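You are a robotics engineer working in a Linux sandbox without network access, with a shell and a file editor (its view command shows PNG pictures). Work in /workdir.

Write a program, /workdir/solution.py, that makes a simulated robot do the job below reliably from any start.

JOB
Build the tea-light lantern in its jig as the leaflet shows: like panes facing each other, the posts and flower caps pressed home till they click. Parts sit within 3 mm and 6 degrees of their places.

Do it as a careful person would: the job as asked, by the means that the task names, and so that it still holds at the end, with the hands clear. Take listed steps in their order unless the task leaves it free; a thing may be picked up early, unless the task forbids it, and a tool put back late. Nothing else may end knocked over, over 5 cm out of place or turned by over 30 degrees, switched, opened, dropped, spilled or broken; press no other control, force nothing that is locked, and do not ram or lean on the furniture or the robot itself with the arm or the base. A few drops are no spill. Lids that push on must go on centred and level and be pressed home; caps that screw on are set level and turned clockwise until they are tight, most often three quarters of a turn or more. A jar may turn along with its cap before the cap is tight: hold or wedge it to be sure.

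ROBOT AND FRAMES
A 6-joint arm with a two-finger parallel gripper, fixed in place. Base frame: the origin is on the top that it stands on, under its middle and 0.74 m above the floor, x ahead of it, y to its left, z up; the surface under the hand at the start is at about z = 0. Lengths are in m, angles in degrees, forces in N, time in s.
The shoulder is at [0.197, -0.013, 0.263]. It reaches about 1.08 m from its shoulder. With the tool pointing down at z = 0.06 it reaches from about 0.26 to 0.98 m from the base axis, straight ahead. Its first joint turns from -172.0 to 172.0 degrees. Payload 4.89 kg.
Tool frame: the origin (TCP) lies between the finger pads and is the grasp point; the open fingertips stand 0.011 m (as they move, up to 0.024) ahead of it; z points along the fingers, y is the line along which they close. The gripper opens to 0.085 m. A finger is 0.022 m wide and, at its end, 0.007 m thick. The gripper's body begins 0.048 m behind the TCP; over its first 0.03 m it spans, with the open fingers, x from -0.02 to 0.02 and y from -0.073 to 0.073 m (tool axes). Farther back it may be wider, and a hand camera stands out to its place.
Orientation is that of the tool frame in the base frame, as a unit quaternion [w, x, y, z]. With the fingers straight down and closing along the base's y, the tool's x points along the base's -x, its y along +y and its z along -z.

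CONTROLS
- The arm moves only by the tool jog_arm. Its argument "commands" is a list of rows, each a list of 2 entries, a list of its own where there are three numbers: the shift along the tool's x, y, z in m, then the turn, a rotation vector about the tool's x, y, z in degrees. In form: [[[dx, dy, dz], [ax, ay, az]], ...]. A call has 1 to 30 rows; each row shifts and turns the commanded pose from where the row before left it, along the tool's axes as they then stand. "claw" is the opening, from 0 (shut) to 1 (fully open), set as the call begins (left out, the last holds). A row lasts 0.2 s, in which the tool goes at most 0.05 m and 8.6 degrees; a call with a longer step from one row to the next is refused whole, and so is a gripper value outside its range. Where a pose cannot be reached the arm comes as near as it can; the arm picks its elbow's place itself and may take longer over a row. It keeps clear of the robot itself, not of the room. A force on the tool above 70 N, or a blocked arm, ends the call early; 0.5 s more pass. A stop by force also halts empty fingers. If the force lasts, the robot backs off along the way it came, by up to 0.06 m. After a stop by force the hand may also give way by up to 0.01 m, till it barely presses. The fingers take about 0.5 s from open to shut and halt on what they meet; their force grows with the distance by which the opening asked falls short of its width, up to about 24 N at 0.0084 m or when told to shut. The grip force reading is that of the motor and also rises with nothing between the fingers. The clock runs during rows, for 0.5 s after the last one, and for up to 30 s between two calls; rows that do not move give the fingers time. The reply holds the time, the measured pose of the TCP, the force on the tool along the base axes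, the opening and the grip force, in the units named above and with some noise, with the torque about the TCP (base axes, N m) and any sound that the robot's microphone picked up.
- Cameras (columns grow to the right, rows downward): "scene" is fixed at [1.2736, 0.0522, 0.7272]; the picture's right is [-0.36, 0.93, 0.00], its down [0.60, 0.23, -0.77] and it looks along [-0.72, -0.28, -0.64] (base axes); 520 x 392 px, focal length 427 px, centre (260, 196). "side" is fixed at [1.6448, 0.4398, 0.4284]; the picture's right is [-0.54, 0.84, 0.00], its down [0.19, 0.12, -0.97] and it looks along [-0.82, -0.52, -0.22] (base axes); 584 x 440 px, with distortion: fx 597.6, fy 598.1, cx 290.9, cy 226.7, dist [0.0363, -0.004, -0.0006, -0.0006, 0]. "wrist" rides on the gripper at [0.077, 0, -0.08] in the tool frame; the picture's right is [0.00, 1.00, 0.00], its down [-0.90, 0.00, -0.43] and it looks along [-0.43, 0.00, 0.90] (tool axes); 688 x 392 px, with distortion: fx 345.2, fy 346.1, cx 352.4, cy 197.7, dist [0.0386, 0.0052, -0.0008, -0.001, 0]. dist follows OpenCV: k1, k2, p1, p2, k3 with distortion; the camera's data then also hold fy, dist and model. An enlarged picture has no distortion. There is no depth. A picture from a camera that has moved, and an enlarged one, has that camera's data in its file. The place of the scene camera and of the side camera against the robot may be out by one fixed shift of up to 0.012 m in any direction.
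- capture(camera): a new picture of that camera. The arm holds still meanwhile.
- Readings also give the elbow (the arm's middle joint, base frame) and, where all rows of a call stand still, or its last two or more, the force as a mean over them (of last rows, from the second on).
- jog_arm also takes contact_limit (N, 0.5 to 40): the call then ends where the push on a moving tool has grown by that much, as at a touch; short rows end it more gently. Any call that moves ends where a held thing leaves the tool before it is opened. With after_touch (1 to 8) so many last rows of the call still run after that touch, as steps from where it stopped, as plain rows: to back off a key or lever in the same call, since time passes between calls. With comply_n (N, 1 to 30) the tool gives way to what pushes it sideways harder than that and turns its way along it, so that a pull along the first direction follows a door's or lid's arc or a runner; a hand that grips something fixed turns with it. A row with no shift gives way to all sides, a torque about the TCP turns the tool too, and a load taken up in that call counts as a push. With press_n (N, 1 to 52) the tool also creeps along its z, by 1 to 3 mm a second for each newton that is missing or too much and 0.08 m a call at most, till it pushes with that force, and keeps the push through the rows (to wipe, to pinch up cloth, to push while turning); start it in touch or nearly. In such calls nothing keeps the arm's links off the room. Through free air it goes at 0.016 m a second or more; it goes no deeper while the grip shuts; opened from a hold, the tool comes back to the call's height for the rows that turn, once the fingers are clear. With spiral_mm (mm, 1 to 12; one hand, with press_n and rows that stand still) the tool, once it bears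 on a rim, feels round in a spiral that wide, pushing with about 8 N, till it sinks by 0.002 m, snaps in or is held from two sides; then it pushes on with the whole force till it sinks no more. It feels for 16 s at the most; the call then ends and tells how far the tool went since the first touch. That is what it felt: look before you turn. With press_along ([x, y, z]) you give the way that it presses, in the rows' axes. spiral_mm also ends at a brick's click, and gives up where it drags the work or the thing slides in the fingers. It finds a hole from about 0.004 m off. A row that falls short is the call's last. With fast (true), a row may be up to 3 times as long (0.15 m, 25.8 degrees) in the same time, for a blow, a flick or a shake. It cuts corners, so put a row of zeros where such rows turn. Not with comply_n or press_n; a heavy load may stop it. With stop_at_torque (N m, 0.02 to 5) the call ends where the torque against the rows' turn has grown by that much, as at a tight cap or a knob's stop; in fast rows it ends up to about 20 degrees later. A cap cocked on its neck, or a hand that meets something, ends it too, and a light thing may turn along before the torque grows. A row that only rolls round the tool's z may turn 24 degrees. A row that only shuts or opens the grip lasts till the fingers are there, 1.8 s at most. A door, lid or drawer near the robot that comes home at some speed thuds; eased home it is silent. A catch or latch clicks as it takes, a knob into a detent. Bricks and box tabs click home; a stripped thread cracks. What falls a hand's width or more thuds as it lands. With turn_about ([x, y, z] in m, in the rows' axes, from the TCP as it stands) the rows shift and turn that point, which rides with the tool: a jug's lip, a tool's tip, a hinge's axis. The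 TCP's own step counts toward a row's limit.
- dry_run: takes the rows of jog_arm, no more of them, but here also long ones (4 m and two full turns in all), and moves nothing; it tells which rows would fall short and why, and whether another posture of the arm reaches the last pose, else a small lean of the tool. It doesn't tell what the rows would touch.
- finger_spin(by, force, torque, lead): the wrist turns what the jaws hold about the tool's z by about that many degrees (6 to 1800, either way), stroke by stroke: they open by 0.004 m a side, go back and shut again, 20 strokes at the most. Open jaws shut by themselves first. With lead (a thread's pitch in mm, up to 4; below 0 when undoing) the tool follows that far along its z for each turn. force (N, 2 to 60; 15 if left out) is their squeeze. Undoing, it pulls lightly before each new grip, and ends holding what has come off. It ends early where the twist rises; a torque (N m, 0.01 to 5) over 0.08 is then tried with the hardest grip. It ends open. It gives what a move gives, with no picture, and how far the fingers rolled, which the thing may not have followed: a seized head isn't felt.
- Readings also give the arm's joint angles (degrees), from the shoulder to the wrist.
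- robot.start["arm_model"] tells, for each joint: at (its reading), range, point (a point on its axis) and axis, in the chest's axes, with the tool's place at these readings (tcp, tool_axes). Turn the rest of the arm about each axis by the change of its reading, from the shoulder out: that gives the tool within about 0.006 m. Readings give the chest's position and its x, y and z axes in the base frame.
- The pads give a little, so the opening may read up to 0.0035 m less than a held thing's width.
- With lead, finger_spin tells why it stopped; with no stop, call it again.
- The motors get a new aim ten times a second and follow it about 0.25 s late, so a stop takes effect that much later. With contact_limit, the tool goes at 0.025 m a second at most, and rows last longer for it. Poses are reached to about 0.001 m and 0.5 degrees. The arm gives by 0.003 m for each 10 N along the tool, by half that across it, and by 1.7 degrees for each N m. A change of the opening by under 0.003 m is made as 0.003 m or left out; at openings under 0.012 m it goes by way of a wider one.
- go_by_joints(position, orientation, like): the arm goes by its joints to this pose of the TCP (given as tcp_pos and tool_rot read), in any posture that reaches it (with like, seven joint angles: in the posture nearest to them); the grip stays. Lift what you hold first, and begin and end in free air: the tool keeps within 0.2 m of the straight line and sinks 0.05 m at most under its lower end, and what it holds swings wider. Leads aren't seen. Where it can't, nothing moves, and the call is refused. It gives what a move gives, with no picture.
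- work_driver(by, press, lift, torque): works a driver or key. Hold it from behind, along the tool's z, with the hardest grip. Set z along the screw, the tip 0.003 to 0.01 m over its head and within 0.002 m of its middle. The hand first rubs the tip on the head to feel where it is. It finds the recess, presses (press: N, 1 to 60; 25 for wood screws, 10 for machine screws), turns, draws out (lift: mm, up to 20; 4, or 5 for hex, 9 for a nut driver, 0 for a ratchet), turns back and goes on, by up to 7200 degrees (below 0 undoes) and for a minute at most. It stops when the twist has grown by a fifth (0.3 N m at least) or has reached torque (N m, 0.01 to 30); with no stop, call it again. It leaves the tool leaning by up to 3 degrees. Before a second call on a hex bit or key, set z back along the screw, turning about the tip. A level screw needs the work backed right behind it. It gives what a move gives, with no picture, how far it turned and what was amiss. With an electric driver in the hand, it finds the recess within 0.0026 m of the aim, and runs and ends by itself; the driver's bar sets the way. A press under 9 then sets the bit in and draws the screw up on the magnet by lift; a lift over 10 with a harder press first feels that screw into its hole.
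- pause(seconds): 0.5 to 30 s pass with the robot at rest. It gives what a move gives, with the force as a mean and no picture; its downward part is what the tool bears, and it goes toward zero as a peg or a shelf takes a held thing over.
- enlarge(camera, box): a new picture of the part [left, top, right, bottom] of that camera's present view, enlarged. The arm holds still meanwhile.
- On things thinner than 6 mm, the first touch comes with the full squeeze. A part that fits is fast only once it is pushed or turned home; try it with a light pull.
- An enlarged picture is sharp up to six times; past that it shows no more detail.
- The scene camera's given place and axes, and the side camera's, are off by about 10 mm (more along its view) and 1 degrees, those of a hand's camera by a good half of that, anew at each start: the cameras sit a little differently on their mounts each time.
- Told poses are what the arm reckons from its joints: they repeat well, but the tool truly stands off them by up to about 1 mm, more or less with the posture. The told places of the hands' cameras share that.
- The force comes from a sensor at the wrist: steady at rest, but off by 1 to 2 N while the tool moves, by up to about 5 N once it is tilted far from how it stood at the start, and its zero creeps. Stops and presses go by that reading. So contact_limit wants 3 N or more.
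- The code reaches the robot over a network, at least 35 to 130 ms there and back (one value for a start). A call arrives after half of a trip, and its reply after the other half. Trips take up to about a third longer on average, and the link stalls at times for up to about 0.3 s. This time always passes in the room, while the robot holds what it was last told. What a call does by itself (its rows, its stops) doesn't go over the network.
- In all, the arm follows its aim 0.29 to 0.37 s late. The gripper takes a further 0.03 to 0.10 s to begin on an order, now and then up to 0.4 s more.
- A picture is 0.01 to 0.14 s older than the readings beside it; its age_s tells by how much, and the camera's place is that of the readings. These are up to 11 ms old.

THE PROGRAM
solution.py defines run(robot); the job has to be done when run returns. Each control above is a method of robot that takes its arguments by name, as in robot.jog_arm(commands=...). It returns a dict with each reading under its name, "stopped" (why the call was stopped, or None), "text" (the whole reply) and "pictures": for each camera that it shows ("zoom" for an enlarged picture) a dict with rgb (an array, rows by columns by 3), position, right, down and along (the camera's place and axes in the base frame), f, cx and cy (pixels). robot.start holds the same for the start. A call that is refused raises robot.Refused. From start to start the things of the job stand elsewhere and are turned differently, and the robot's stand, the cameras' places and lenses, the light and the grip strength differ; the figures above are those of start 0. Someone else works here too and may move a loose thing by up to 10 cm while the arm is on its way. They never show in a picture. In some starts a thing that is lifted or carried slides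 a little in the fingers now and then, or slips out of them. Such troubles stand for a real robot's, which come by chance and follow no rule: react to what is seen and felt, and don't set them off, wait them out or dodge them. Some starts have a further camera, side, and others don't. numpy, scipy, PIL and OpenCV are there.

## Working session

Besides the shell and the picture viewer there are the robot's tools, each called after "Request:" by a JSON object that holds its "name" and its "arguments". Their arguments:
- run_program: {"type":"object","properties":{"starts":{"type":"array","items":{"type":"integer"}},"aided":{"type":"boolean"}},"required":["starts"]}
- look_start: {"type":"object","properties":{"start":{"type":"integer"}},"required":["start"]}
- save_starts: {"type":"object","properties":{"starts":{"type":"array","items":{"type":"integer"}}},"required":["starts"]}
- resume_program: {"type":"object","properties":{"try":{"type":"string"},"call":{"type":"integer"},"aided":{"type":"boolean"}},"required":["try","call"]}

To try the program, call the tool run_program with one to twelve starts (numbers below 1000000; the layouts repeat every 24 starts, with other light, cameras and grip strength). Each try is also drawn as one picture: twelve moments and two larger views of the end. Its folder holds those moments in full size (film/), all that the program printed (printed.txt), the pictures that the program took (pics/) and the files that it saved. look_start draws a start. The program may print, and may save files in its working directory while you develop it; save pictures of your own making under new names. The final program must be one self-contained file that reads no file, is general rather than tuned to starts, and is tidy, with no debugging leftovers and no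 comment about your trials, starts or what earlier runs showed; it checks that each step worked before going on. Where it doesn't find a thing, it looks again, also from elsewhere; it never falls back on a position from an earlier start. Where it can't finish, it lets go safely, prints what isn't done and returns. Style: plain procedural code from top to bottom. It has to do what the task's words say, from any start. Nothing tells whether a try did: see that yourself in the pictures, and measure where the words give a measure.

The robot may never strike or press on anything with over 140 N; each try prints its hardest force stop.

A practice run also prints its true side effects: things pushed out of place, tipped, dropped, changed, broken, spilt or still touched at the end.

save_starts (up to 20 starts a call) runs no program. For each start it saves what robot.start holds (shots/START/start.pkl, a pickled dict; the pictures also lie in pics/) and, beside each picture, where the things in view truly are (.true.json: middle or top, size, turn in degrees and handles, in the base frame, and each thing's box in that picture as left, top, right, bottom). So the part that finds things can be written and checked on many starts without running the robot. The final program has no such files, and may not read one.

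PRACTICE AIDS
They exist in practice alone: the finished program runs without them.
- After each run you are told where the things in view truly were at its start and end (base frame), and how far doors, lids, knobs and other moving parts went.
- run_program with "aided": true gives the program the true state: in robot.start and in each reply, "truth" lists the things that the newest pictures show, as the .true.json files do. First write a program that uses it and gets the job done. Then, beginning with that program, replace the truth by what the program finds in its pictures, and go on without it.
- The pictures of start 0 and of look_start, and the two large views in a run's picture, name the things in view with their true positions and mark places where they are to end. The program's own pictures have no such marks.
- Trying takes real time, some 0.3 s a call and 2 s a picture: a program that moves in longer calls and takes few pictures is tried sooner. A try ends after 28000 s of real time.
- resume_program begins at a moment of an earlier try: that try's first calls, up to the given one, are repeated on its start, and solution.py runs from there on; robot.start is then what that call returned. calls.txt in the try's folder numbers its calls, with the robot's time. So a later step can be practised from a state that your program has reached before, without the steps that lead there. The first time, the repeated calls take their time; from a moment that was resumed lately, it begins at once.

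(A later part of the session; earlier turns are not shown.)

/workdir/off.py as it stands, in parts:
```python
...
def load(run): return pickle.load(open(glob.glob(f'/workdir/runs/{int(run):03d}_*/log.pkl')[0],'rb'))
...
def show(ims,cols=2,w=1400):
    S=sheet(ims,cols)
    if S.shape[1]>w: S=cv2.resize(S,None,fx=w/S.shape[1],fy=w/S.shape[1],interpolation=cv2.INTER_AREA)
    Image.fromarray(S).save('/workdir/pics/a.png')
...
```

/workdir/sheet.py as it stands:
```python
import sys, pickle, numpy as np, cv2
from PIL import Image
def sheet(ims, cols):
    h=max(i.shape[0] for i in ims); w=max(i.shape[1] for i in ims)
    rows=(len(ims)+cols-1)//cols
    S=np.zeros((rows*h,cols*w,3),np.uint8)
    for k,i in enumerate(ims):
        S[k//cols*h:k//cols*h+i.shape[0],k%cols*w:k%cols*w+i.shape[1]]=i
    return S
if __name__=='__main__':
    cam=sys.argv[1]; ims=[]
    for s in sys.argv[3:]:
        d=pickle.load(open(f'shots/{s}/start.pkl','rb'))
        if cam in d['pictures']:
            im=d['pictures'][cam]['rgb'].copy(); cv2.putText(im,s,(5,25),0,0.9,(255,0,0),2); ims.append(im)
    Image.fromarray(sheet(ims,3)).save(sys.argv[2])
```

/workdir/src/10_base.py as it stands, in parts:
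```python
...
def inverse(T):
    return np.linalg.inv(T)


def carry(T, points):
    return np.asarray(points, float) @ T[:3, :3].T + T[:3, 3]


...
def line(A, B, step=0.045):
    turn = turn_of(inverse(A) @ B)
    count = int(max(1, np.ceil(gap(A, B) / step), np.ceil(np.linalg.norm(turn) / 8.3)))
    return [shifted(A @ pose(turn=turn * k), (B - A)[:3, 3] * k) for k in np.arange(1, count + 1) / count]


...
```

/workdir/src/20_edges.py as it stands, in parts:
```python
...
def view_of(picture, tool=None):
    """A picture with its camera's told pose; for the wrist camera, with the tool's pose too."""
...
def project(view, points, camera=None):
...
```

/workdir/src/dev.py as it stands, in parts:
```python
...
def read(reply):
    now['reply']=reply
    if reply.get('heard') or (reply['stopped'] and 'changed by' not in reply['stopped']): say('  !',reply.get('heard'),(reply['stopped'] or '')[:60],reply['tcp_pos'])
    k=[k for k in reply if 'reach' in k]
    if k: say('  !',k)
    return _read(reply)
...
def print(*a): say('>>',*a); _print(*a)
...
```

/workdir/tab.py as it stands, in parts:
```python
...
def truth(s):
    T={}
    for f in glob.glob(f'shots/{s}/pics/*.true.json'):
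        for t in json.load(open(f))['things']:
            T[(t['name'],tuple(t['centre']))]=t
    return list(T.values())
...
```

```bash
cd /workdir && cat src/60_job.py src/dev.py; cat off.py ed.py tab.py
```

```text
# ---------------------------------------------------------------- the steps

def grip_on(kind, side, tilt):
    """The tool's pose in a part's frame; a tilted finger holds a flat part with its lower corner."""
    part, lean = PARTS[kind], np.radians(tilt)
    corner = 0.012 * np.sin(lean) * (part["inset"] < 0.01)
    T = hand((0, side, 0), 0, tilt) @ pose((-corner, 0, part["inset"] - fingertip(part["width"])))
    tips = hand_balls(part["width"])[:4]
    return raised(T, part["low"] - (carry(T, tips[:, :3])[:, 2] - tips[:, 3]).min())


def opening_for(kind):
    return PARTS[kind]["width"] + 0.014


def hover_for(kind):
    """How far over a grip the fingertips clear the part."""
    return PARTS[kind]["size"][3] - PARTS[kind]["low"] + 0.025


def ways_in(kind, seat, held):
    """Each way round that a held part can be set in: its cost, and the seat turned that way."""
    balls, boxes = hand_balls(opening_for(kind)), obstacles()
    turned = [seat @ spin(yaw) for yaw in range(0, 360, PARTS[kind]["turn"])]
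    return [(cost(known["foot"] @ T @ inverse(held), balls, boxes), T) for T in turned]


def colour_at(slot):
    T = known["pane"] @ pose(slot)
    pixels = project(seen_in["pane"], carry(T, grid(np.linspace(-0.04, 0.04, 9), [0], [0.093])))
    columns, rows = np.rint(pixels[in_picture(seen_in["pane"], pixels)]).astype(int).T
    return max(("orange", "blue"), key=lambda colour: colour_maps(seen_in["pane"])[colour][rows, columns].sum())


def choose_grip(kind, colour, seat):
    """The easiest of the waiting parts: its number, its pose turned for the grip, and the grip."""
    part, balls = PARTS[kind], hand_balls(opening_for(kind))
    places = [(number, known[kind] @ pose(slot)) for number, slot in enumerate(waiting[kind]) if not colour or colour_at(slot) == colour]
    choices = []
    for tilt in (0, -10, 10, -20, 20, -30, 30, -40, 40):
        if choices and min(choice[0] for choice in choices) < abs(tilt) / 8:
            break
        for side in part["sides"]:
            grip = grip_on(kind, side, tilt)
            later = min(choice[0] for choice in ways_in(kind, seat, inverse(grip))) / 4 + abs(tilt) / 8
            for number, place in places:
                boxes = obstacles(but=place)
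                for T in (place @ spin(yaw) for yaw in range(0, 360, part["turn"])):
                    choices.append((later + cost(T @ grip, balls, boxes) + strain(raised(T @ grip, part["lift"])), number, T, grip))
    return easiest(choices)


def pick(kind, colour, seat):
    """Find a waiting part, measure it, grip it and lift it clear."""
    part = PARTS[kind]
    locate(kind)
    number, place, grip = choose_grip(kind, colour, seat)
    travel(raised(place @ grip, hover_for(kind)), opening_for(kind))
    free = "xy" if part["turn"] < 90 else "xyac" if kind == "pane" else "xyc"
    found, share = measure(part["edges"], place, free, grid([0, -0.002, 0.002], [0, -0.002, 0.002], [0]))
    if share < 0.35:
        raise Trouble(f"the {kind} is not where it was seen")
    middle = carry(found, part["low"] * UP)
    grasp = pose((*middle[:2], place[2, 3]), np.degrees(np.arctan2(found[1, 0], found[0, 0])) * UP) @ grip
    now["aim"] = now["at"]
    move(raised(grasp, hover_for(kind) - 0.015))
    if move(grasp, step=0.005, contact_limit=5):
        raise Trouble(f"the fingers met something on their way to the {kind}")
    move(rest=1, opening=0)
    if abs(now["width"] - part["width"]) > min(0.004, part["width"] / 2):
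        raise Trouble(f"the fingers did not close on the {kind}")
    now["load"], now["source"] = (kind, inverse(grip)), grasp
    move(raised(grasp, 0.025), step=0.01)
    move(raised(grasp, part["lift"]), step=0.03)
    return number


def measure_load():
    """Measure how the part sits in the fingers, where it may have slid."""
    kind, held = now["load"]
    edges, believed = PARTS[kind]["edges"], now["at"] @ held
    free = "xyz" if PARTS[kind]["turn"] < 90 else "xyzabc"
    found, share = measure(edges, believed, free, grid([0, -0.003, 0.003], [0], [0, -0.003, 0.003, -0.006]))
    if share > 0.3:
        now["load"] = kind, inverse(now["at"]) @ found


def measure_lantern():
    """Follow the foot through the play that it has in its jig."""
    foot, share = measure(lantern_edges(), known["foot"], "xyc")
    if share > 0.3 and gap(foot, known["foot"]) < 0.003:
        known["foot"] = foot


def set_in(seat):
    """Bring the held part over its seat and lower it in, feeling for the way if it lands on an edge."""
    kind, part = now["load"][0], PARTS[now["load"][0]]
    seat, = easiest(ways_in(kind, seat, now["load"][1]))

    def tool_at(height):
        return raised(known["foot"] @ seat @ inverse(now["load"][1]), height)

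    def height():
        return (inverse(known["foot"] @ seat) @ now["at"] @ now["load"][1])[2, 3]

    for _ in range(3):
        travel(tool_at(part["entry"] + 0.032))
        measure_load()
        measure_lantern()
        now["aim"] = now["at"]
        move(tool_at(part["entry"] + 0.006), rest=3)
        now["aim"] = now["at"]
        move(tool_at(part["entry"] + 0.003), tool_at(-0.002), step=0.005, contact_limit=5)
        for feel in ({}, {"spiral_mm": 3}):
            if height() > part["short"]:
                move(rest=3, press_n=8, press_along=(-now["at"][2, :3]).tolist(), **feel)
        if height() < part["short"]:
            now["load"] = None
            move(rest=1, opening=opening_for(kind))
            move(raised(now["at"], hover_for(kind)), rest=4)
            return seat
        move(raised(now["at"], part["entry"] + 0.02 - height()), step=0.01)
    raise Trouble(f"the {kind} would not go in")


def check(kind, seat):
    """See that a part sits on its seat."""
    part, place = PARTS[kind], known["foot"] @ seat
    found, share = measure(part["edges"], place, "xy")
    if share < 0.25 or gap(found, place) > part["play"]:
        raise Trouble(f"the {kind} does not sit right")


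def press_home(kind, seat):
    """Press on a part with the shut fingers until it clicks."""
    top = carry(known["foot"] @ seat, (PARTS[kind]["press"] + fingertip(0)) * UP)
    balls, boxes = hand_balls(0), obstacles(but=known["foot"] @ seat)
    heading = np.degrees(np.arctan2(-now["at"][0, 1], now["at"][1, 1]))
    T, = easiest((cost(T, balls, boxes), T) for T in (hand(top, heading + turn) for turn in range(0, 360, 30)))
    move(raised(T, 0.02), raised(T, 0.01), opening=0, rest=3)
    now["aim"] = now["at"]
    if move(raised(T, 0.005), raised(T, -0.004), step=0.004, contact_limit=4):
        for force in (20, 28, 36):
            move(rest=3, press_n=force)
            if now["clicked"]:
                break
    move(raised(now["at"], 0.04))
    if not now["clicked"]:
        raise Trouble(f"the {kind} did not click home")


def back_off():
    """Open the empty fingers a little and rise clear."""
    move(rest=1, opening=now["width"] + 0.012)
    move(within_reach(raised(now["at"], np.clip(0.2 - now["at"][2, 3], 0.02, 0.07))))


def install(kind, colour, seat):
    for attempts_left in range(4, -1, -1):
        try:
            number = pick(kind, colour, seat)
            rest, waiting[kind] = waiting[kind], np.delete(waiting[kind], number, 0)
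            now["clicked"] = False
            try:
                turned = set_in(seat)
            except Trouble:
                waiting[kind] = rest
                raise
            break
        except Trouble as trouble:
            print(f"{kind}: {trouble}")
            if not attempts_left or now["load"]:
                raise
            back_off()
    built.append((kind, seat))
    check(kind, turned)
    if PARTS[kind]["press"]:
        press_home(kind, seat)


def run(robot):
    for table in (now, known, seen_in, waiting, built):
        table.clear()
    now.update(robot=robot, load=None, mount=np.eye(4))
    read(robot.start)
    now["aim"] = now["at"]
    waiting.update({kind: SLOTS.get(kind, np.zeros((1, 3))) for kind in PARTS})
    try:
        survey()
        for step in STEPS:
            install(*step)
        print("The lantern is built.")
    except Trouble as trouble:
        print(f"Stopped: {trouble}.")
    back_off()


# ================= dev only
import pickle, time as _time, traceback
LOG=[]; _T0=_time.process_time()
def ps(T): return f"{(T[:3,3]*1000).round(1).tolist()} {turn_of(T).round(1).tolist()}"
_read=read
def read(reply):
    now['reply']=reply
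    if reply.get('heard') or (reply['stopped'] and 'changed by' not in reply['stopped']): say('  !',reply.get('heard'),(reply['stopped'] or '')[:60],reply['tcp_pos'])
    k=[k for k in reply if 'reach' in k]
    if k: say('  !',k)
    return _read(reply)
def say(*a): LOG.append(dict(tag='say',text=' '.join(map(str,a)))); OUT.append(f"{now.get('reply',{}).get('time_s',0):5.0f} "+' '.join(map(str,a)))
OUT=[]
import sys as _sys
def caller(k=2):
    f=_sys._getframe(k); o=[]
    while f and len(o)<2:
        if f.f_code.co_name not in('measure','snap','<genexpr>','<lambda>'): o.append(f.f_code.co_name)
        f=f.f_back
    return o[0]
_snap=snap
def snap(around=None,margin=.008):
    v=_snap(around,margin); LOG.append(dict(tag=caller()+' '+now.get('kind',''),c=dict(v),mount=now['mount'],at=now['at'],load=now['load'],known=dict(known),waiting=dict(waiting),built=list(built),truth=now['reply'].get('truth'),t=now['reply']['time_s'])); return v
_measure=measure
def measure(model,T,free,*a,**k):
    F,s,*rest=_measure(model,T,free,*a,**k); LOG[-1].update(model=model,T=T,free=free,found=F,share=s); n=sum('c' in e for e in LOG)-1; tr=''
    if caller()=='measure_load' and LOG[-1]['truth']:
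        sz=PARTS[now['kind']]['size']; c=(sz[2]+sz[3])/2*UP; t=min(LOG[-1]['truth'],key=lambda t:np.linalg.norm(t['centre']-carry(T,c))); tr=f"true {(carry(inverse(T),t['centre'])-c).round(4)*1000} {t['tilt']}"
    say(f'  #{n}',caller(),ps(inverse(T)@F),f'{s:.2f}',tr); return (F,s,*rest)
_search=search
def search(view,look,period,near,radius,**k):
    T,s=_search(view,look,period,near,radius,**k); fl=_sys._getframe(1).f_locals; name=fl.get('other',fl.get('name')); now.setdefault('sr',[]).append(f"{name[:4]} {s:.2f}"+(f" d{gap(T,known[name])*1000:.0f}" if name in known else '')); return T,s
_look_at=look_at
def look_at(*a,**k):
    if now.get('sr'): say('  guess',', '.join(now.pop('sr')))
    v=_look_at(*a,**k); say(f"  #{sum('c' in e for e in LOG)-1} look",', '.join(now.pop('sr',[]))); return v
_move=move
def move(*p,**k):
    r=_move(*p,**k)
    if ('contact_limit' in k or 'press_n' in k) and caller()!='pick' or r:
        h=''
        if now['load'] and 'seat' in now: d=inverse(known['foot']@now['seat'])@now['at']@now['load'][1]; h=(d[:3,3]*1000).round(1).tolist()
        say('  ',caller(),'spiral' if 'spiral_mm' in k else k.get('press_n','touch'),r,h,round(now['at'][2,3]*1000,1),now['reply']['ft_force'])
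    return r
_choose=choose_grip
def choose_grip(*a):
    n,T,g=_choose(*a); G=T@g; p=posture(G); say('  grip',n,(T[:2,3]*1000).round(),'tilt',round(np.degrees(np.arcsin(g[0,2]))),'roll',round(p[1]),'stretch',round(p[2],3),'room',(np.sort(room(G,hand_balls(opening_for(a[0])),obstacles(but=T)))[:3]*1000).round()); return n,T,g
_install=install
def install(kind,colour,seat):
    now['kind']=kind; now['seat']=seat; say(kind,colour); return _install(kind,colour,seat)
_calibrate=calibrate
def calibrate():
    _calibrate(); say('calibrated',ps(known['foot']),ps(now['mount']))
_print=print
def print(*a): say('>>',*a); _print(*a)
_run=run
def run(robot):
    try: _run(robot)
    except Exception: _print(traceback.format_exc()[-900:]); say(traceback.format_exc())
    finally:
        pickle.dump([e for e in LOG if 'c' in e],open('log.pkl','wb')); open('out.txt','w').write('\n'.join(OUT)+f'\ncpu {_time.process_time()-_T0:.0f}\n')
import glob,sys,pickle
exec(''.join(open(f).read() for f in sorted(glob.glob('/workdir/src/[0-9]*.py'))))
from sheet import sheet
from PIL import Image
def load(run): return pickle.load(open(glob.glob(f'/workdir/runs/{int(run):03d}_*/log.pkl')[0],'rb'))
def ps(T): return f"{(T[:3,3]*1000).round(2).tolist()} {turn_of(T).round(2).tolist()}"
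def use(e):
    now['mount']=e['mount']; now['at']=now['aim']=e['at']; known.clear(); known.update(e['known']); waiting.update(e['waiting']); built[:]=e['built']; return e['c']
def draw(v,T,E,k=1,col=(0,255,0),im=None):
    if im is None: im=cv2.resize(v['rgb'],None,fx=k,fy=k,interpolation=cv2.INTER_CUBIC)
    if E.shape[1]>12: E=placed(T,E); P=E[:,:3]; P=P[np.sum(E[:,9:12]*(lens(v)[:3,3]-P),1)>=0]
    else: P=carry(T,E)
    for x,y in (project(v,P)+.5)*k-.5:
        if abs(x)<1e4 and abs(y)<1e4: cv2.circle(im,(int(round(x*16)),int(round(y*16))),14,col,-1,cv2.LINE_AA,4)
    return im
def show(ims,cols=2,w=1400):
    S=sheet(ims,cols)
    if S.shape[1]>w: S=cv2.resize(S,None,fx=w/S.shape[1],fy=w/S.shape[1],interpolation=cv2.INTER_AREA)
    Image.fromarray(S).save('/workdir/pics/a.png')
def dims(V,make,p0,T,free='xyc',reaches=(.002,.001,.0007)):
    p=np.array(p0,float); ax=['xyzabc'.index(c) for c in free]
    for reach in reaches:
        F=[find_edges(v,lens(v),placed(T,make(*p)),reach) for v in V]
        def mv(x):
            c=np.zeros(6); c[ax]=x[:len(ax)]; return T@pose(c[:3]/1000,c[3:]),p+x[len(ax):]/1000
        def f(x):
            M,q=mv(x); E=make(*q)
            return np.concatenate([np.sum((project(v,carry(M,E[r,:3]))-px)*a,1)/sc*1000 for v,(r,px,a,sc,_) in zip(V,F)]+[.01*x])
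        r=least_squares(f,np.zeros(len(ax)+len(p)),loss='cauchy',f_scale=.2); T,p=mv(r.x)
    return T,(p*1000).round(2),np.mean(abs(r.fun)<.3).round(2)
def pic(e,tag=''):
    v=use(e); im=draw(v,e['found'],e['model']) if 'found' in e else v['rgb'].copy()
    cv2.putText(im,f"{tag} {e['tag']}",(5,20),0,0.6,(255,0,0),2); return im
if __name__=='__main__':
    ims=[]; cols=int(sys.argv[1])
    for a in sys.argv[2:]:
        if ':' in a: r,a=a.split(':'); L=load(r)
        ims.append(pic(L[int(a)],f'{r}:{a}'))
    show(ims,cols)
import glob
def rep(a,b,count=1):
    hits=[f for f in sorted(glob.glob('/workdir/src/*.py')) if a in open(f).read()]
    if len(hits)>1: hits=[h for h in hits if "dev" not in h]
    assert len(hits)==1,(a[:60],hits)
    s=open(hits[0]).read(); assert count==0 or s.count(a)==count,(a[:60],s.count(a)); open(hits[0],'w').write(s.replace(a,b))
def redef(name,new):
    import re
    for f in sorted(glob.glob('/workdir/src/[0-9]*.py')):
        s=open(f).read(); m=re.search(r'^def '+name+r'\(.*?(?=^\S|\Z)',s,re.S|re.M)
        if m:
            tail=m.group(0)[len(m.group(0).rstrip('\n')):]
            open(f,'w').write(s[:m.start()]+(new.strip('\n')+tail if new.strip() else '')+s[m.end():]); return
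    raise KeyError(name)
import json,glob,pickle,numpy as np
def truth(s):
    T={}
    for f in glob.glob(f'shots/{s}/pics/*.true.json'):
        for t in json.load(open(f))['things']:
            T[(t['name'],tuple(t['centre']))]=t
    return list(T.values())
if __name__=='__main__':
  names=set()
  for s in range(24):
    T=truth(s); d=pickle.load(open(f'shots/{s}/start.pkl','rb'))
    o=f'{s:2d} tcp{np.round(d["tcp_pos"],2)} '
    for n in ['brass cup','pink tea light','roof frame','orange pane','corner post','flower cap','leaflet']:
        L=[t for t in T if t['name']==n]
        if not L: continue
        r=[np.hypot(*t['centre'][:2]) for t in L]
        c=np.mean([t['centre'] for t in L],0)
        o+=f'|{n.split()[-1][:4]} {c[0]:.2f},{c[1]:.2f} r{min(r):.2f}' + (f'-{max(r):.2f}' if len(L)>1 else '')
    print(o)
    for t in T: names.add((t['name'],tuple(t['size']),tuple(t['foot_top_z']),t['tilt']))
  for n in sorted(names): print(n)
```

```bash
cd /workdir && ls runs | tail -8; ls runs/016_start0; for s in 0 5; do echo "== $s"; cat runs/016_start$s/out.txt; done
```

```text
012_start2
013_start2
014_start2
015_start4
016_start0
016_start1
016_start3
016_start5
calls.txt
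film
film.png
log.pkl
out.txt
pics
printed.txt
solution.py
== 0
    1   guess leaf 0.81, cup 0.90, tea  0.93, post 0.73, pane 0.73, roof 0.86, cap 0.84, foot 0.80
    9   #0 look foot 0.74 d23, cup 0.89 d20, post 0.72 d27
   30 calibrated [550.1, -285.0, 0.0] [0.0, 0.0, -0.1] [4.3, 1.1, 2.1] [0.1, -0.1, 0.0]
   34   #8 look leaf 0.86 d15, cup 0.96 d22
   38   #9 look tea  0.92 d16
   43   #10 look post 0.79 d4
   46   ! ['out of reach, approached as far as the arm can']
   46 >> Stopped: the arm did not get where it was sent.
cpu 5
== 5
    1   guess leaf 0.80, cup 0.83, tea  0.78, post 0.75, pane 0.83, roof 0.74, cap 0.66, foot 0.71
    9   #0 look foot 0.82 d24, cup 0.76 d27
   30 calibrated [599.9, -165.1, 0.0] [0.0, 0.0, -0.1] [1.1, 1.6, -3.3] [-0.1, -0.0, 0.3]
   35   #8 look leaf 0.68 d19, cup 0.91 d1, tea  0.94 d35, roof 0.55 d27
   41   #9 look post 0.79 d25
   44   #10 look pane 0.75 d19
   48   #11 look roof 0.81 d27, tea  0.93 d1
   52   #12 look cap 0.90 d34, tea  0.88 d1, roof 0.86 d2
   52 cup 
   54   #13 look cup 0.97 d2, tea  0.83 d1, roof 0.84 d3, cap 0.85 d2
   54   grip 0 [ 411. -315.] tilt 0 roll 122 stretch 0.352 room [ 5. 86. 88.]
   58   #14 pick [-1.1, 0.1, 0.0] [0.0, 0.0, 0.0] 0.85 
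   69   #15 measure_load [0.1, -0.0, 0.7] [-0.0, -0.0, -0.0] 0.75 true [-0.   0.1  0.1] 0
   69   #16 measure_lantern [-0.1, -0.2, 0.0] [0.0, 0.0, 0.1] 0.59 
   72    set_in touch True [0.1, 0.1, 2.7] 53.2 [-0.2, 0.3, 0.5]
   75   #17 check [0.1, -0.1, 0.0] [0.0, 0.0, -0.0] 0.70 
   75 tea light 
   79   ! None stopped in row 13: the arm was blocked (upper arm on somethi [0.4019, -0.0081, 0.2702]
   79    travel touch True  270.2 [2.9, 0.0, -1.3]
   79 >> tea light: the arm did not get where it was sent
   84   ! None stopped in row 3: the arm was blocked (upper arm on somethin [0.3989, -0.0053, 0.2856]
   84    travel touch True  285.6 [1.7, -0.1, -0.2]
   84 >> tea light: the arm did not get where it was sent
   88   ! None stopped in row 3: the arm was blocked (upper arm on somethin [0.3975, -0.0041, 0.3018]
   88    travel touch True  301.8 [0.7, 0.0, -1.0]
   88 >> tea light: the arm did not get where it was sent
   92   ! None stopped in row 3: the arm was blocked (upper arm on somethin [0.3965, -0.0028, 0.3203]
   92    travel touch True  320.3 [0.8, 0.1, 0.1]
   92 >> tea light: the arm did not get where it was sent
   95   ! None stopped in row 2: the arm was blocked (upper arm on somethin [0.3932, -0.0016, 0.3372]
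   95    travel touch True  337.2 [0.2, -0.2, -0.2]
   95 >> tea light: the arm did not get where it was sent
   95 >> Stopped: the arm did not get where it was sent.
   98   ! None stopped in row 1: the arm was blocked (upper arm on somethin [0.3943, -0.0018, 0.3551]
   98    back_off touch True  355.1 [0.3, 0.1, -1.0]
cpu 7
```

```bash
cd /workdir && for s in 1 3; do echo "== $s"; cat runs/016_start$s/out.txt; done
```

```text
== 1
    1   guess leaf 0.81, cup 0.92, tea  0.93, post 0.77, pane 0.63, roof 0.65, cap 0.77, foot 0.75
    8   #0 look foot 0.85 d25, cup 0.94 d21, roof 0.67 d28
   29 calibrated [549.9, -285.1, 0.0] [0.0, 0.0, -0.0] [-0.5, 0.5, -2.4] [-0.5, 0.1, -0.2]
   33   #8 look leaf 0.81 d26, cup 0.95 d8, tea  0.92 d19, cap 0.80 d18
   37   #9 look post 0.85 d30, pane 0.91 d36
   41   #10 look roof 0.82 d29, cup 0.96 d1
   41 cup 
   44   #11 look cup 0.96 d0, tea  0.93 d2
   44   grip 0 [ 802. -182.] tilt 0 roll -24 stretch 0.652 room [  5. 100. 102.]
   47   #12 pick [-0.8, -0.8, 0.0] [0.0, 0.0, 0.0] 0.85 
   58   #13 measure_load [-0.2, -0.1, 0.2] [0.0, -0.0, -0.0] 0.70 true [-0.6  0.4  0.4] 1
   58   #14 measure_lantern [0.0, -0.1, 0.0] [0.0, 0.0, 0.2] 0.50 
   62    set_in touch True [0.7, -0.5, 2.0] 53.0 [-0.8, 0.2, 1.0]
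   64   #15 check [0.8, -0.2, 0.0] [0.0, 0.0, 0.0] 0.75 
   64 tea light 
   69   #16 look tea  0.94 d0, cap 0.87 d1
   69   grip 0 [1060. -291.] tilt -40 roll 158 stretch 0.805 room [ 8. 38. 44.]
   77   #17 pick [0.3, -0.5, 0.0] [0.0, 0.0, 0.0] 1.00 
   88   #18 measure_load [-0.4, -0.1, -0.7] [0.0, 0.0, 0.0] 1.00 true [-0.8 -0.4  0.1] 0
   88   #19 measure_lantern [-0.0, 0.1, 0.0] [0.0, 0.0, 0.0] 0.27 
   92    set_in touch True [-0.4, -0.5, 3.0] 62.4 [0.0, -0.3, 0.1]
   94   #20 check [0.1, 0.7, 0.0] [0.0, 0.0, -0.0] 1.00 
   94 post 
   98   #21 look post 0.83 d2, pane 0.93 d0
   98   grip 3 [ 402. -299.] tilt 0 roll 116 stretch 0.344 room [33. 57. 62.]
  101   #22 pick [0.0, 0.5, 0.0] [0.0, 0.0, -3.2] 0.36 
  112   #23 measure_load [0.2, 0.0, -0.6] [0.2, 0.4, -0.4] 0.79 true [ 0.2 -0.2  0.3] 0
  112   #24 measure_lantern [0.1, 0.2, 0.0] [0.0, 0.0, -0.3] 0.53 
  116    set_in touch True [0.0, -0.3, 9.7] 122.0 [-1.4, 0.9, 0.9]
  117    set_in 8 False [0.1, -0.5, 9.7] 122.0 [-3.1, 2.2, 9.9]
  120   ! None stopped in row 3: it sank and bears again, or is held from t [0.5993, -0.2375, 0.1126]
  120    set_in spiral True [1.3, -0.8, 0.3] 112.6 [-0.9, 0.0, 1.3]
  123   #25 check [0.0, 0.7, 0.0] [0.0, 0.0, -0.0] 0.92 
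  126    press_home touch True  158.9 [-0.1, 1.1, 1.6]
  128   ! snap  [0.5988, -0.2375, 0.1572]
  128    press_home 20 False  157.2 [-3.0, 2.3, 16.5]
  129 post 
  132   #26 look post 0.84 d4, pane 0.92 d1
  132   grip 2 [ 350. -305.] tilt 0 roll 110 stretch 0.311 room [33. 57. 62.]
  134   #27 pick [2.9, -0.2, 0.0] [0.0, 0.0, 0.2] 0.87 
  146   #28 measure_load [0.5, 0.1, -0.7] [0.2, 0.4, 0.3] 0.78 true [-0.4 -0.   0.3] 0
  146   #29 measure_lantern [0.2, -0.4, 0.0] [0.0, 0.0, -0.1] 0.77 
  149    set_in touch True [-0.1, -0.5, 10.1] 122.5 [-0.4, 0.0, 0.3]
  151    set_in 8 False [-0.2, -0.3, 4.6] 117.0 [-0.9, -0.2, -0.1]
  168    set_in spiral False [-1.5, 0.4, -1.4] 111.0 [-2.5, -2.9, 7.7]
  172   #30 check [0.8, -0.4, 0.0] [0.0, 0.0, 0.0] 0.88 
  175    press_home touch True  159.0 [-0.6, 0.1, 1.4]
  177   ! snap  [0.5039, -0.2381, 0.1575]
  177    press_home 20 False  157.5 [-3.3, 0.0, 18.0]
  178 post 
  180   #31 look post 0.85 d0, pane 0.92 d1
  180   grip 1 [ 296. -310.] tilt 0 roll 102 stretch 0.279 room [33. 58. 61.]
  183   #32 pick [2.7, 1.1, 0.0] [0.0, 0.0, 0.5] 0.85 
  195   #33 measure_load [0.5, 0.1, -0.4] [0.1, 0.2, 0.2] 0.78 true [ 0.1 -0.5 -0.1] 0
  195   #34 measure_lantern [-0.0, 0.2, 0.0] [0.0, 0.0, 0.0] 0.68 
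  198    set_in touch True [-0.2, 0.1, 9.3] 121.4 [-1.0, -1.1, 0.4]
  199    set_in 8 False [-0.2, 0.5, 1.6] 113.7 [-1.0, -0.3, 0.2]
  202   #35 check [0.4, -0.6, 0.0] [0.0, 0.0, -0.0] 0.83 
  206    press_home touch True  159.0 [-0.8, 0.7, 0.7]
  207   ! snap  [0.5024, -0.334, 0.1576]
  207    press_home 20 False  157.6 [-1.5, 2.0, 16.2]
  208 post 
  211   #36 look post 0.87 d3, pane 0.92 d1
  211   grip 0 [ 238. -315.] tilt 0 roll 93 stretch 0.251 room [59. 62. 79.]
  214   #37 pick [0.1, 1.6, 0.0] [0.0, 0.0, 0.3] 0.96 
  226   #38 measure_load [0.3, -0.2, -0.5] [-0.1, 0.4, 0.0] 0.78 true [0.1 0.3 0.3] 0
  226   #39 measure_lantern [0.1, 0.3, 0.0] [0.0, 0.0, 0.1] 0.64 
  230    set_in touch True [-0.1, 0.1, 9.5] 121.7 [-0.3, 0.2, 0.0]
  231    set_in 8 False [0.0, -0.0, 0.5] 112.7 [-1.0, -0.2, 0.5]
  234   #40 check [0.6, 0.1, 0.0] [0.0, 0.0, -0.0] 0.83 
  238    press_home touch True  159.1 [-1.0, 0.5, 1.1]
  239   ! snap  [0.5986, -0.3331, 0.1574]
  239    press_home 20 False  157.4 [-1.2, 0.6, 18.1]
  240 pane orange
  243   #41 look pane 0.80 d5
  243   grip 0 [ 374. -396.] tilt 0 roll 107 stretch 0.396 room [27. 52. 57.]
  246   #42 pick [0.1, -1.4, 0.0] [-0.7, 0.0, 0.3] 0.69 
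  257   #43 measure_load [-11.4, -0.6, -5.2] [-0.3, 6.8, -0.1] 0.78 true [-1.2 -0.   0.6] 0
  257   #44 measure_lantern [0.3, 0.0, 0.0] [0.0, 0.0, -0.1] 0.86 
  260    set_in touch True [0.9, -0.5, 95.4] 224.0 [0.1, 0.7, 1.5]
  262    set_in 8 False [0.6, -0.8, 95.0] 223.6 [0.3, 0.9, 7.9]
  267   ! None stopped in row 3: it sank and bears again, or is held from t [0.552, -0.2391, 0.215]
  267    set_in spiral True [2.6, -3.5, 86.4] 215.0 [-0.2, 0.2, 2.1]
  271   #45 measure_load [-8.0, 1.0, -4.9] [0.6, 3.7, 0.2] 0.71 true [5.1 0.6 6.8] 10
  271   #46 measure_lantern [-0.4, 0.0, 0.0] [0.0, 0.0, -0.1] 0.80 
  275    set_in touch True [-0.4, -0.4, 86.9] 220.6 [-0.8, 0.3, 2.3]
  276    set_in 8 False [-0.6, -0.4, 86.6] 220.3 [-0.5, 0.8, 7.8]
  285   ! None stopped in row 3: it sank and bears again, or is held from t [0.5521, -0.2398, 0.2124]
  285    set_in spiral True [4.6, -3.8, 78.7] 212.4 [-0.4, -0.5, 2.3]
  288   #47 measure_load [-9.9, 1.2, 1.3] [0.7, 3.7, 0.1] 0.78 true [ 9.9 -0.1 12.6] 15
  288   #48 measure_lantern [-0.4, 0.2, 0.0] [0.0, 0.0, 0.1] 0.78 
  293    set_in touch True [0.7, 0.4, 85.1] 218.0 [-1.1, 0.0, 0.6]
  294    set_in 8 False [0.4, 0.9, 82.2] 215.1 [-1.0, 1.4, 2.2]
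  312    set_in spiral False [3.0, 2.0, 78.5] 211.4 [1.2, 1.9, 8.6]
  314 >> pane: the pane would not go in
  314 >> Stopped: the pane would not go in.
cpu 12
== 3
    1   guess leaf 0.73, cup 0.90, tea  0.94, post 0.85, pane 0.88, roof 0.80, cap 0.68, foot 0.78
   10   #0 look foot 0.87 d29, cup 0.96 d31, tea  0.94 d27, post 0.70 d25
   30 calibrated [234.0, -600.7, 0.0] [0.0, 0.0, 89.8] [3.1, -1.7, -3.5] [-0.3, 0.1, 0.6]
   34   #8 look leaf 0.74 d37, cup 0.92 d2, tea  0.88 d4, pane 0.42 d25
   40   #9 look post 0.82 d2, tea  0.86 d1
   43   #10 look pane 0.83 d25
   48   #11 look roof 0.86 d29, cap 0.70 d36
   51   #12 look cap 0.88 d37, cup 0.91 d1, roof 0.58 d4
   51 cup 
   55   #13 look cup 0.95 d3
   55   grip 0 [ 364. -585.] tilt 0 roll 106 stretch 0.546 room [ 5. 23. 38.]
   58   #14 pick [0.3, -0.1, 0.0] [0.0, 0.0, 0.0] 0.89 
   68   #15 measure_load [-0.2, -0.1, -0.7] [-0.0, 0.0, 0.0] 0.72 true [-1.2 -0.3 -1.4] 0
   68   #16 measure_lantern [0.2, -0.0, 0.0] [0.0, 0.0, -0.1] 0.47 
   71    set_in touch True [0.5, -0.1, 0.9] 52.8 [-0.2, -0.1, 1.4]
   74   #17 check [0.3, -0.2, 0.0] [0.0, 0.0, 0.0] 0.69 
   74 tea light 
   77   #18 look tea  0.94 d1
   77   grip 0 [  42. -666.] tilt 0 roll 92 stretch 0.553 room [ 9. 24. 28.]
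   81   #19 pick [-0.3, -0.5, 0.0] [0.0, 0.0, 0.0] 0.75 
   91   #20 measure_load [0.0, -0.2, -0.8] [0.0, -0.0, -0.0] 1.00 true [-1.9 -0.4 -0.1] 1
   91   #21 measure_lantern [-0.0, -0.1, 0.0] [0.0, 0.0, 0.1] 0.41 
   94    set_in touch True [-0.4, 0.4, 1.3] 60.5 [0.2, 0.2, 1.3]
   97   #22 check [-0.3, 0.7, 0.0] [0.0, 0.0, 0.0] 1.00 
   97 post 
  101   #23 look post 0.78 d3
  101   grip 3 [  75. -750.] tilt 0 roll 152 stretch 0.644 room [33. 44. 62.]
  104   #24 pick [2.8, -1.9, 0.0] [0.0, 0.0, -2.4] 0.89 
  116   #25 measure_load [0.6, 0.4, 0.1] [0.4, 0.1, 0.4] 0.78 true [-0.9  0.   0.4] 0
  116   #26 measure_lantern [-0.1, 0.2, 0.0] [0.0, 0.0, 0.1] 0.69 
  120    set_in touch True [-0.2, 0.6, 0.7] 112.3 [0.3, 0.0, 0.5]
  123   #27 check [0.5, -0.0, 0.0] [0.0, 0.0, -0.0] 0.92 
  126    press_home touch True  158.8 [0.1, -0.1, 1.3]
  128   ! snap  [0.1857, -0.5533, 0.1571]
  128    press_home 20 False  157.1 [0.2, 1.7, 16.6]
  129 post 
  132   #28 look post 0.82 d2
  132   grip 2 [  91. -802.] tilt 0 roll 154 stretch 0.696 room [33. 44. 62.]
  135   #29 pick [1.7, -1.6, 0.0] [0.0, 0.0, -2.6] 0.85 
  147   #30 measure_load [0.9, 0.1, -0.2] [0.2, 0.1, 0.5] 0.80 true [-0.7 -0.5  0.8] 0
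  147   #31 measure_lantern [-0.4, -0.1, 0.0] [0.0, 0.0, -0.2] 0.59 
  151    set_in touch True [0.1, -0.6, 10.5] 122.4 [-0.6, 0.5, 0.2]
  152    set_in 8 False [0.0, -0.5, 5.0] 116.9 [-0.5, -0.1, 0.2]
  170    set_in spiral False [-0.8, 1.1, -1.5] 110.4 [2.8, 1.1, 7.3]
  174   #32 check [0.5, 0.1, 0.0] [0.0, 0.0, -0.0] 0.93 
  177    press_home touch True  158.7 [-0.6, 0.0, 1.7]
  178   ! snap  [0.1859, -0.65, 0.1569]
  178    press_home 20 False  156.9 [-0.6, 1.7, 17.5]
  179 post 
  182   #33 look post 0.84 d3
  182   grip 1 [ 110. -852.] tilt 0 roll -23 stretch 0.748 room [33. 62. 82.]
  187   #34 pick [-0.1, -2.5, 0.0] [0.0, 0.0, -0.8] 0.86 
  199   #35 measure_load [0.9, -0.0, -1.3] [0.2, 0.3, 0.1] 0.77 true [-0.2  0.2  0. ] 0
  199   #36 measure_lantern [-0.3, -0.6, 0.0] [0.0, 0.0, 0.0] 0.72 
  202    set_in touch True [-0.0, 0.0, 0.0] 113.0 [-0.6, -0.1, 0.5]
  206   #37 check [0.1, -0.0, 0.0] [0.0, 0.0, 0.0] 0.92 
  209    press_home touch True  158.6 [-0.3, 0.5, 0.9]
  210   ! snap  [0.2824, -0.6505, 0.1569]
  210    press_home 20 False  156.9 [-0.5, 1.5, 16.3]
  211 post 
  215   #38 look post 0.84 d2
  215   grip 0 [ 128. -906.] tilt 10 roll -23 stretch 0.761 room [ 62.  82. 143.]
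  220   #39 pick [-2.0, -3.8, 0.0] [0.0, 0.0, -1.5] 0.92 
  232   #40 measure_load [0.5, -0.4, -0.7] [-0.1, 0.2, 0.2] 0.81 true [-1.   0.6 -0.7] 0
  232   #41 measure_lantern [0.4, 0.3, 0.0] [0.0, 0.0, 0.3] 0.38 
  236    set_in touch True [-0.0, 0.6, 1.1] 114.4 [-0.2, 0.1, 0.9]
  239   #42 check [0.4, -0.5, 0.0] [0.0, 0.0, -0.0] 0.88 
  242    press_home touch True  158.9 [-0.1, 0.8, 1.3]
  244   ! snap  [0.2826, -0.5545, 0.1569]
  244    press_home 20 False  156.9 [-0.2, 2.3, 18.5]
  245 pane orange
  247   #43 look pane 0.81 d4
  247   grip 0 [ 354. -839.] tilt 10 roll 33 stretch 0.749 room [27. 52. 61.]
  250   #44 pick [-1.1, -3.1, -0.0] [-1.3, -0.0, -0.5] 0.65 
  260   #45 measure_load [-4.5, -0.1, 19.2] [-0.6, -4.5, -0.4] 0.88 true [-0.8  0.3  0.5] 0
  260   #46 measure_lantern [-0.5, 0.1, 0.0] [0.0, 0.0, -0.0] 0.70 
  267    set_in touch True [2.0, 0.3, 26.6] 130.6 [2.3, 2.9, -1.2]
  268    set_in 8 False [1.9, -0.1, 25.1] 129.1 [-0.1, 8.0, 6.9]
  276    set_in spiral False [8.7, -0.5, 19.6] 123.8 [-0.2, -1.0, 5.1]
  281   #47 measure_load [3.2, -0.1, -0.2] [-0.1, -1.6, 0.1] 0.79 true [  8.2   0.6 -19.3] 1
  281   #48 measure_lantern [1.0, -0.2, 0.0] [0.0, 0.0, -0.1] 0.74 
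  284    set_in touch True [0.6, -0.4, 110.2] 214.2 [-0.2, 1.9, 3.7]
  285    set_in 8 False [0.4, -0.1, 109.7] 213.8 [0.0, 2.1, 6.4]
  302    set_in spiral False [4.4, 3.3, 106.2] 210.1 [-4.4, 3.8, 8.4]
  305   #49 measure_load [42.3, 0.8, 5.7] [0.4, -29.7, 0.9] 0.71 true [ 16.5   0.5 -15.9] 21
  305   #50 measure_lantern [-0.7, 0.3, 0.0] [0.0, 0.0, 0.7] 0.77 
  309    set_in touch True [-0.0, 0.3, 113.4] 219.5 [-1.1, -0.7, 1.3]
  310    set_in 8 False [-0.3, 0.5, 112.8] 218.9 [-1.1, -0.9, 7.0]
  316   ! None stopped in row 3: it sank and bears again, or is held from t [0.1879, -0.6082, 0.2113]
  316    set_in spiral True [-3.9, -4.5, 105.1] 211.3 [-0.7, -0.3, 1.4]
  317 >> pane: the pane would not go in
  317 >> Stopped: the pane would not go in.
cpu 13
```

```bash
cd /workdir && python3 - <<'E'
s=open('off.py').read()
s=s.replace("def load(run): return pickle.load(open(glob.glob(f'/workdir/runs/{int(run):03d}_*/log.pkl')[0],'rb'))",
"def folder(run):\n    r,_,s=str(run).partition('s'); return glob.glob(f'/workdir/runs/{int(r):03d}_start{s or chr(42)}')[0]\ndef load(run): return pickle.load(open(folder(run)+'/log.pkl','rb'))")
open('off.py','w').write(s)
E
python3 off.py 2 16s1:42 43 16s3:44 45; cat runs/016_start5/calls.txt | tail -12 | cut -c1-300; ls runs/016_start5/film
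```

```text
49 84.2 s jog_arm
50 85.1 s jog_arm
51 86.0 s jog_arm
52 88.2 s jog_arm
53 89.1 s jog_arm
54 90.0 s jog_arm
55 92.1 s jog_arm
56 93.0 s jog_arm
57 93.9 s jog_arm
58 95.2 s jog_arm
59 96.1 s jog_arm
60 98.3 s jog_arm
00_0s.png
01_9s.png
02_15s.png
03_28s.png
04_35s.png
05_48s.png
06_54s.png
07_69s.png
08_75s.png
09_86s.png
10_92s.png
11_98s.png
```

View /workdir/pics/a.png

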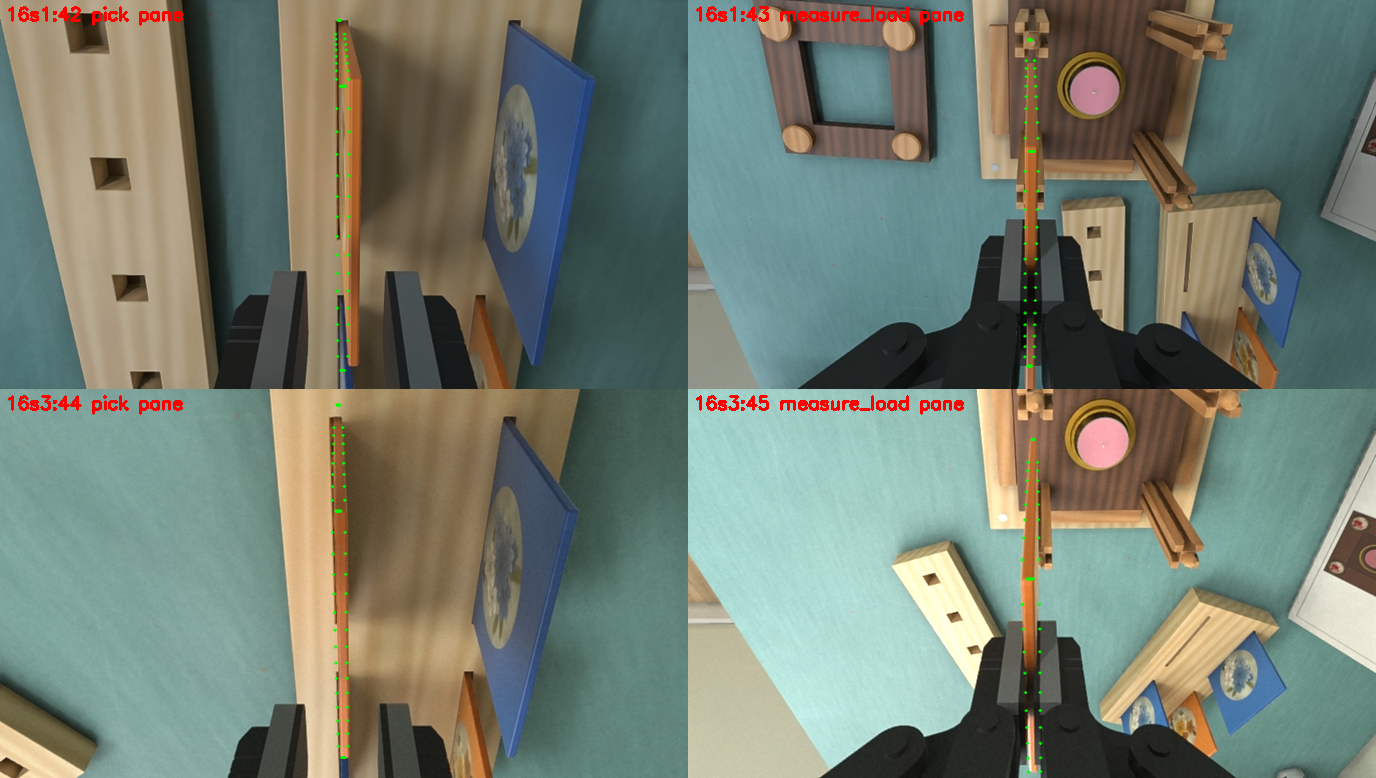

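```bash
cd /workdir && python3 - <<'E'
from off import *
ims=[np.array(Image.open(f'runs/016_start5/film/{n}.png').convert('RGB')) for n in ['00_0s','09_86s']]
import os
print(os.listdir('shots/5/pics'))
ims+= [np.array(Image.open(f'shots/5/pics/{n}').convert('RGB')) for n in sorted(os.listdir('shots/5/pics')) if n.endswith('png') and 'wrist' not in n]
show(ims,2)
import tab
for t in tab.truth(5): print(t['name'],t['centre'],t['size'],t.get('turn'))
E
```

```text
['000_wrist.true.json', '000_scene.png', '000_side.true.json', '000_wrist.json', '000_scene.json', '000_scene.true.json', '000_wrist.png', '000_side.json', '000_side.png']
brass cup [0.412, -0.315, 0.006] [0.045, 0.045, 0.011] None
pink tea light [0.283, 0.003, 0.008] [0.038, 0.038, 0.016] None
orange pane [0.815, -0.124, 0.054] [0.085, 0.003, 0.096] None
blue pane [0.928, -0.106, 0.054] [0.085, 0.003, 0.096] None
orange pane [0.919, -0.05, 0.054] [0.085, 0.003, 0.096] None
blue pane [0.806, -0.068, 0.054] [0.085, 0.003, 0.096] None
roof frame [0.434, -0.055, 0.011] [0.132, 0.132, 0.021] None
corner post [0.812, -0.309, 0.068] [0.018, 0.018, 0.119] None
corner post [0.867, -0.31, 0.068] [0.018, 0.018, 0.119] None
corner post [0.922, -0.31, 0.068] [0.018, 0.018, 0.119] None
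corner post [0.977, -0.31, 0.068] [0.018, 0.018, 0.119] None
flower cap [0.278, -0.353, 0.026] [0.032, 0.032, 0.006] None
flower cap [0.273, -0.301, 0.026] [0.032, 0.032, 0.006] None
flower cap [0.269, -0.25, 0.026] [0.032, 0.032, 0.006] None
flower cap [0.265, -0.198, 0.026] [0.032, 0.032, 0.006] None
leaflet [0.539, 0.17, 0.133] [0.42, 0.193, 0.265] None
```

View /workdir/pics/a.png

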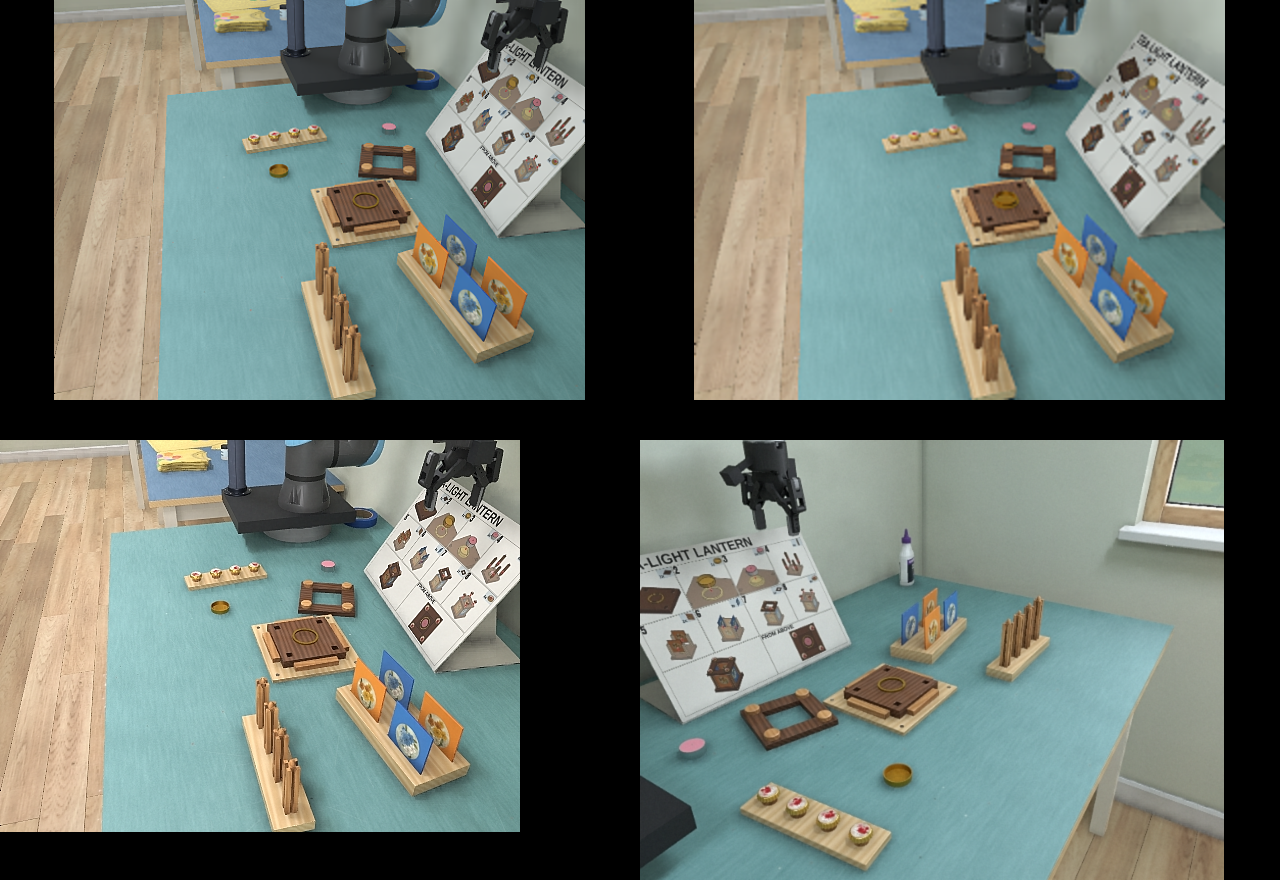

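```bash
cd /workdir && python3 - <<'E'
from off import *
import tab
ims=[]
for s in range(24):
    d=pickle.load(open(f'shots/{s}/start.pkl','rb'))
    v=view_of(d['pictures']['scene'])
    # top-down rectification
    xs=np.linspace(-0.5,1.5,200); ys=np.linspace(0.9,-1.3,220)
    P=np.stack(np.meshgrid(xs,ys),-1); P=np.concatenate([P,0*P[...,:1]],-1)
    px=project(v,P).astype(np.float32)
    dd=carry(inverse(v['told']),P)[...,2]
    im=cv2.remap(v['rgb'],px,None,cv2.INTER_LINEAR); im[dd<0.05]=0
    if 'side' in d['pictures']:
        v=view_of(d['pictures']['side']); px=project(v,P).astype(np.float32); i2=cv2.remap(v['rgb'],px,None,cv2.INTER_LINEAR); i2[carry(inverse(v['told']),P)[...,2]<0.05]=0
        m=im.sum(2)==0; im[m]=i2[m]
    im=np.ascontiguousarray(im)
    for x in (0,0.5,1): cv2.line(im,(int((x+.5)*100),0),(int((x+.5)*100),220),(255,255,0),1)
    for y in (-1,-.5,0,0.5): cv2.line(im,(0,int((.9-y)*100)),(200,int((.9-y)*100)),(255,255,0),1)
    cv2.putText(im,str(s),(3,15),0,0.5,(255,0,0),2)
    ims.append(im)
show(ims,6,1500)
E
```

```text
(no output)
```

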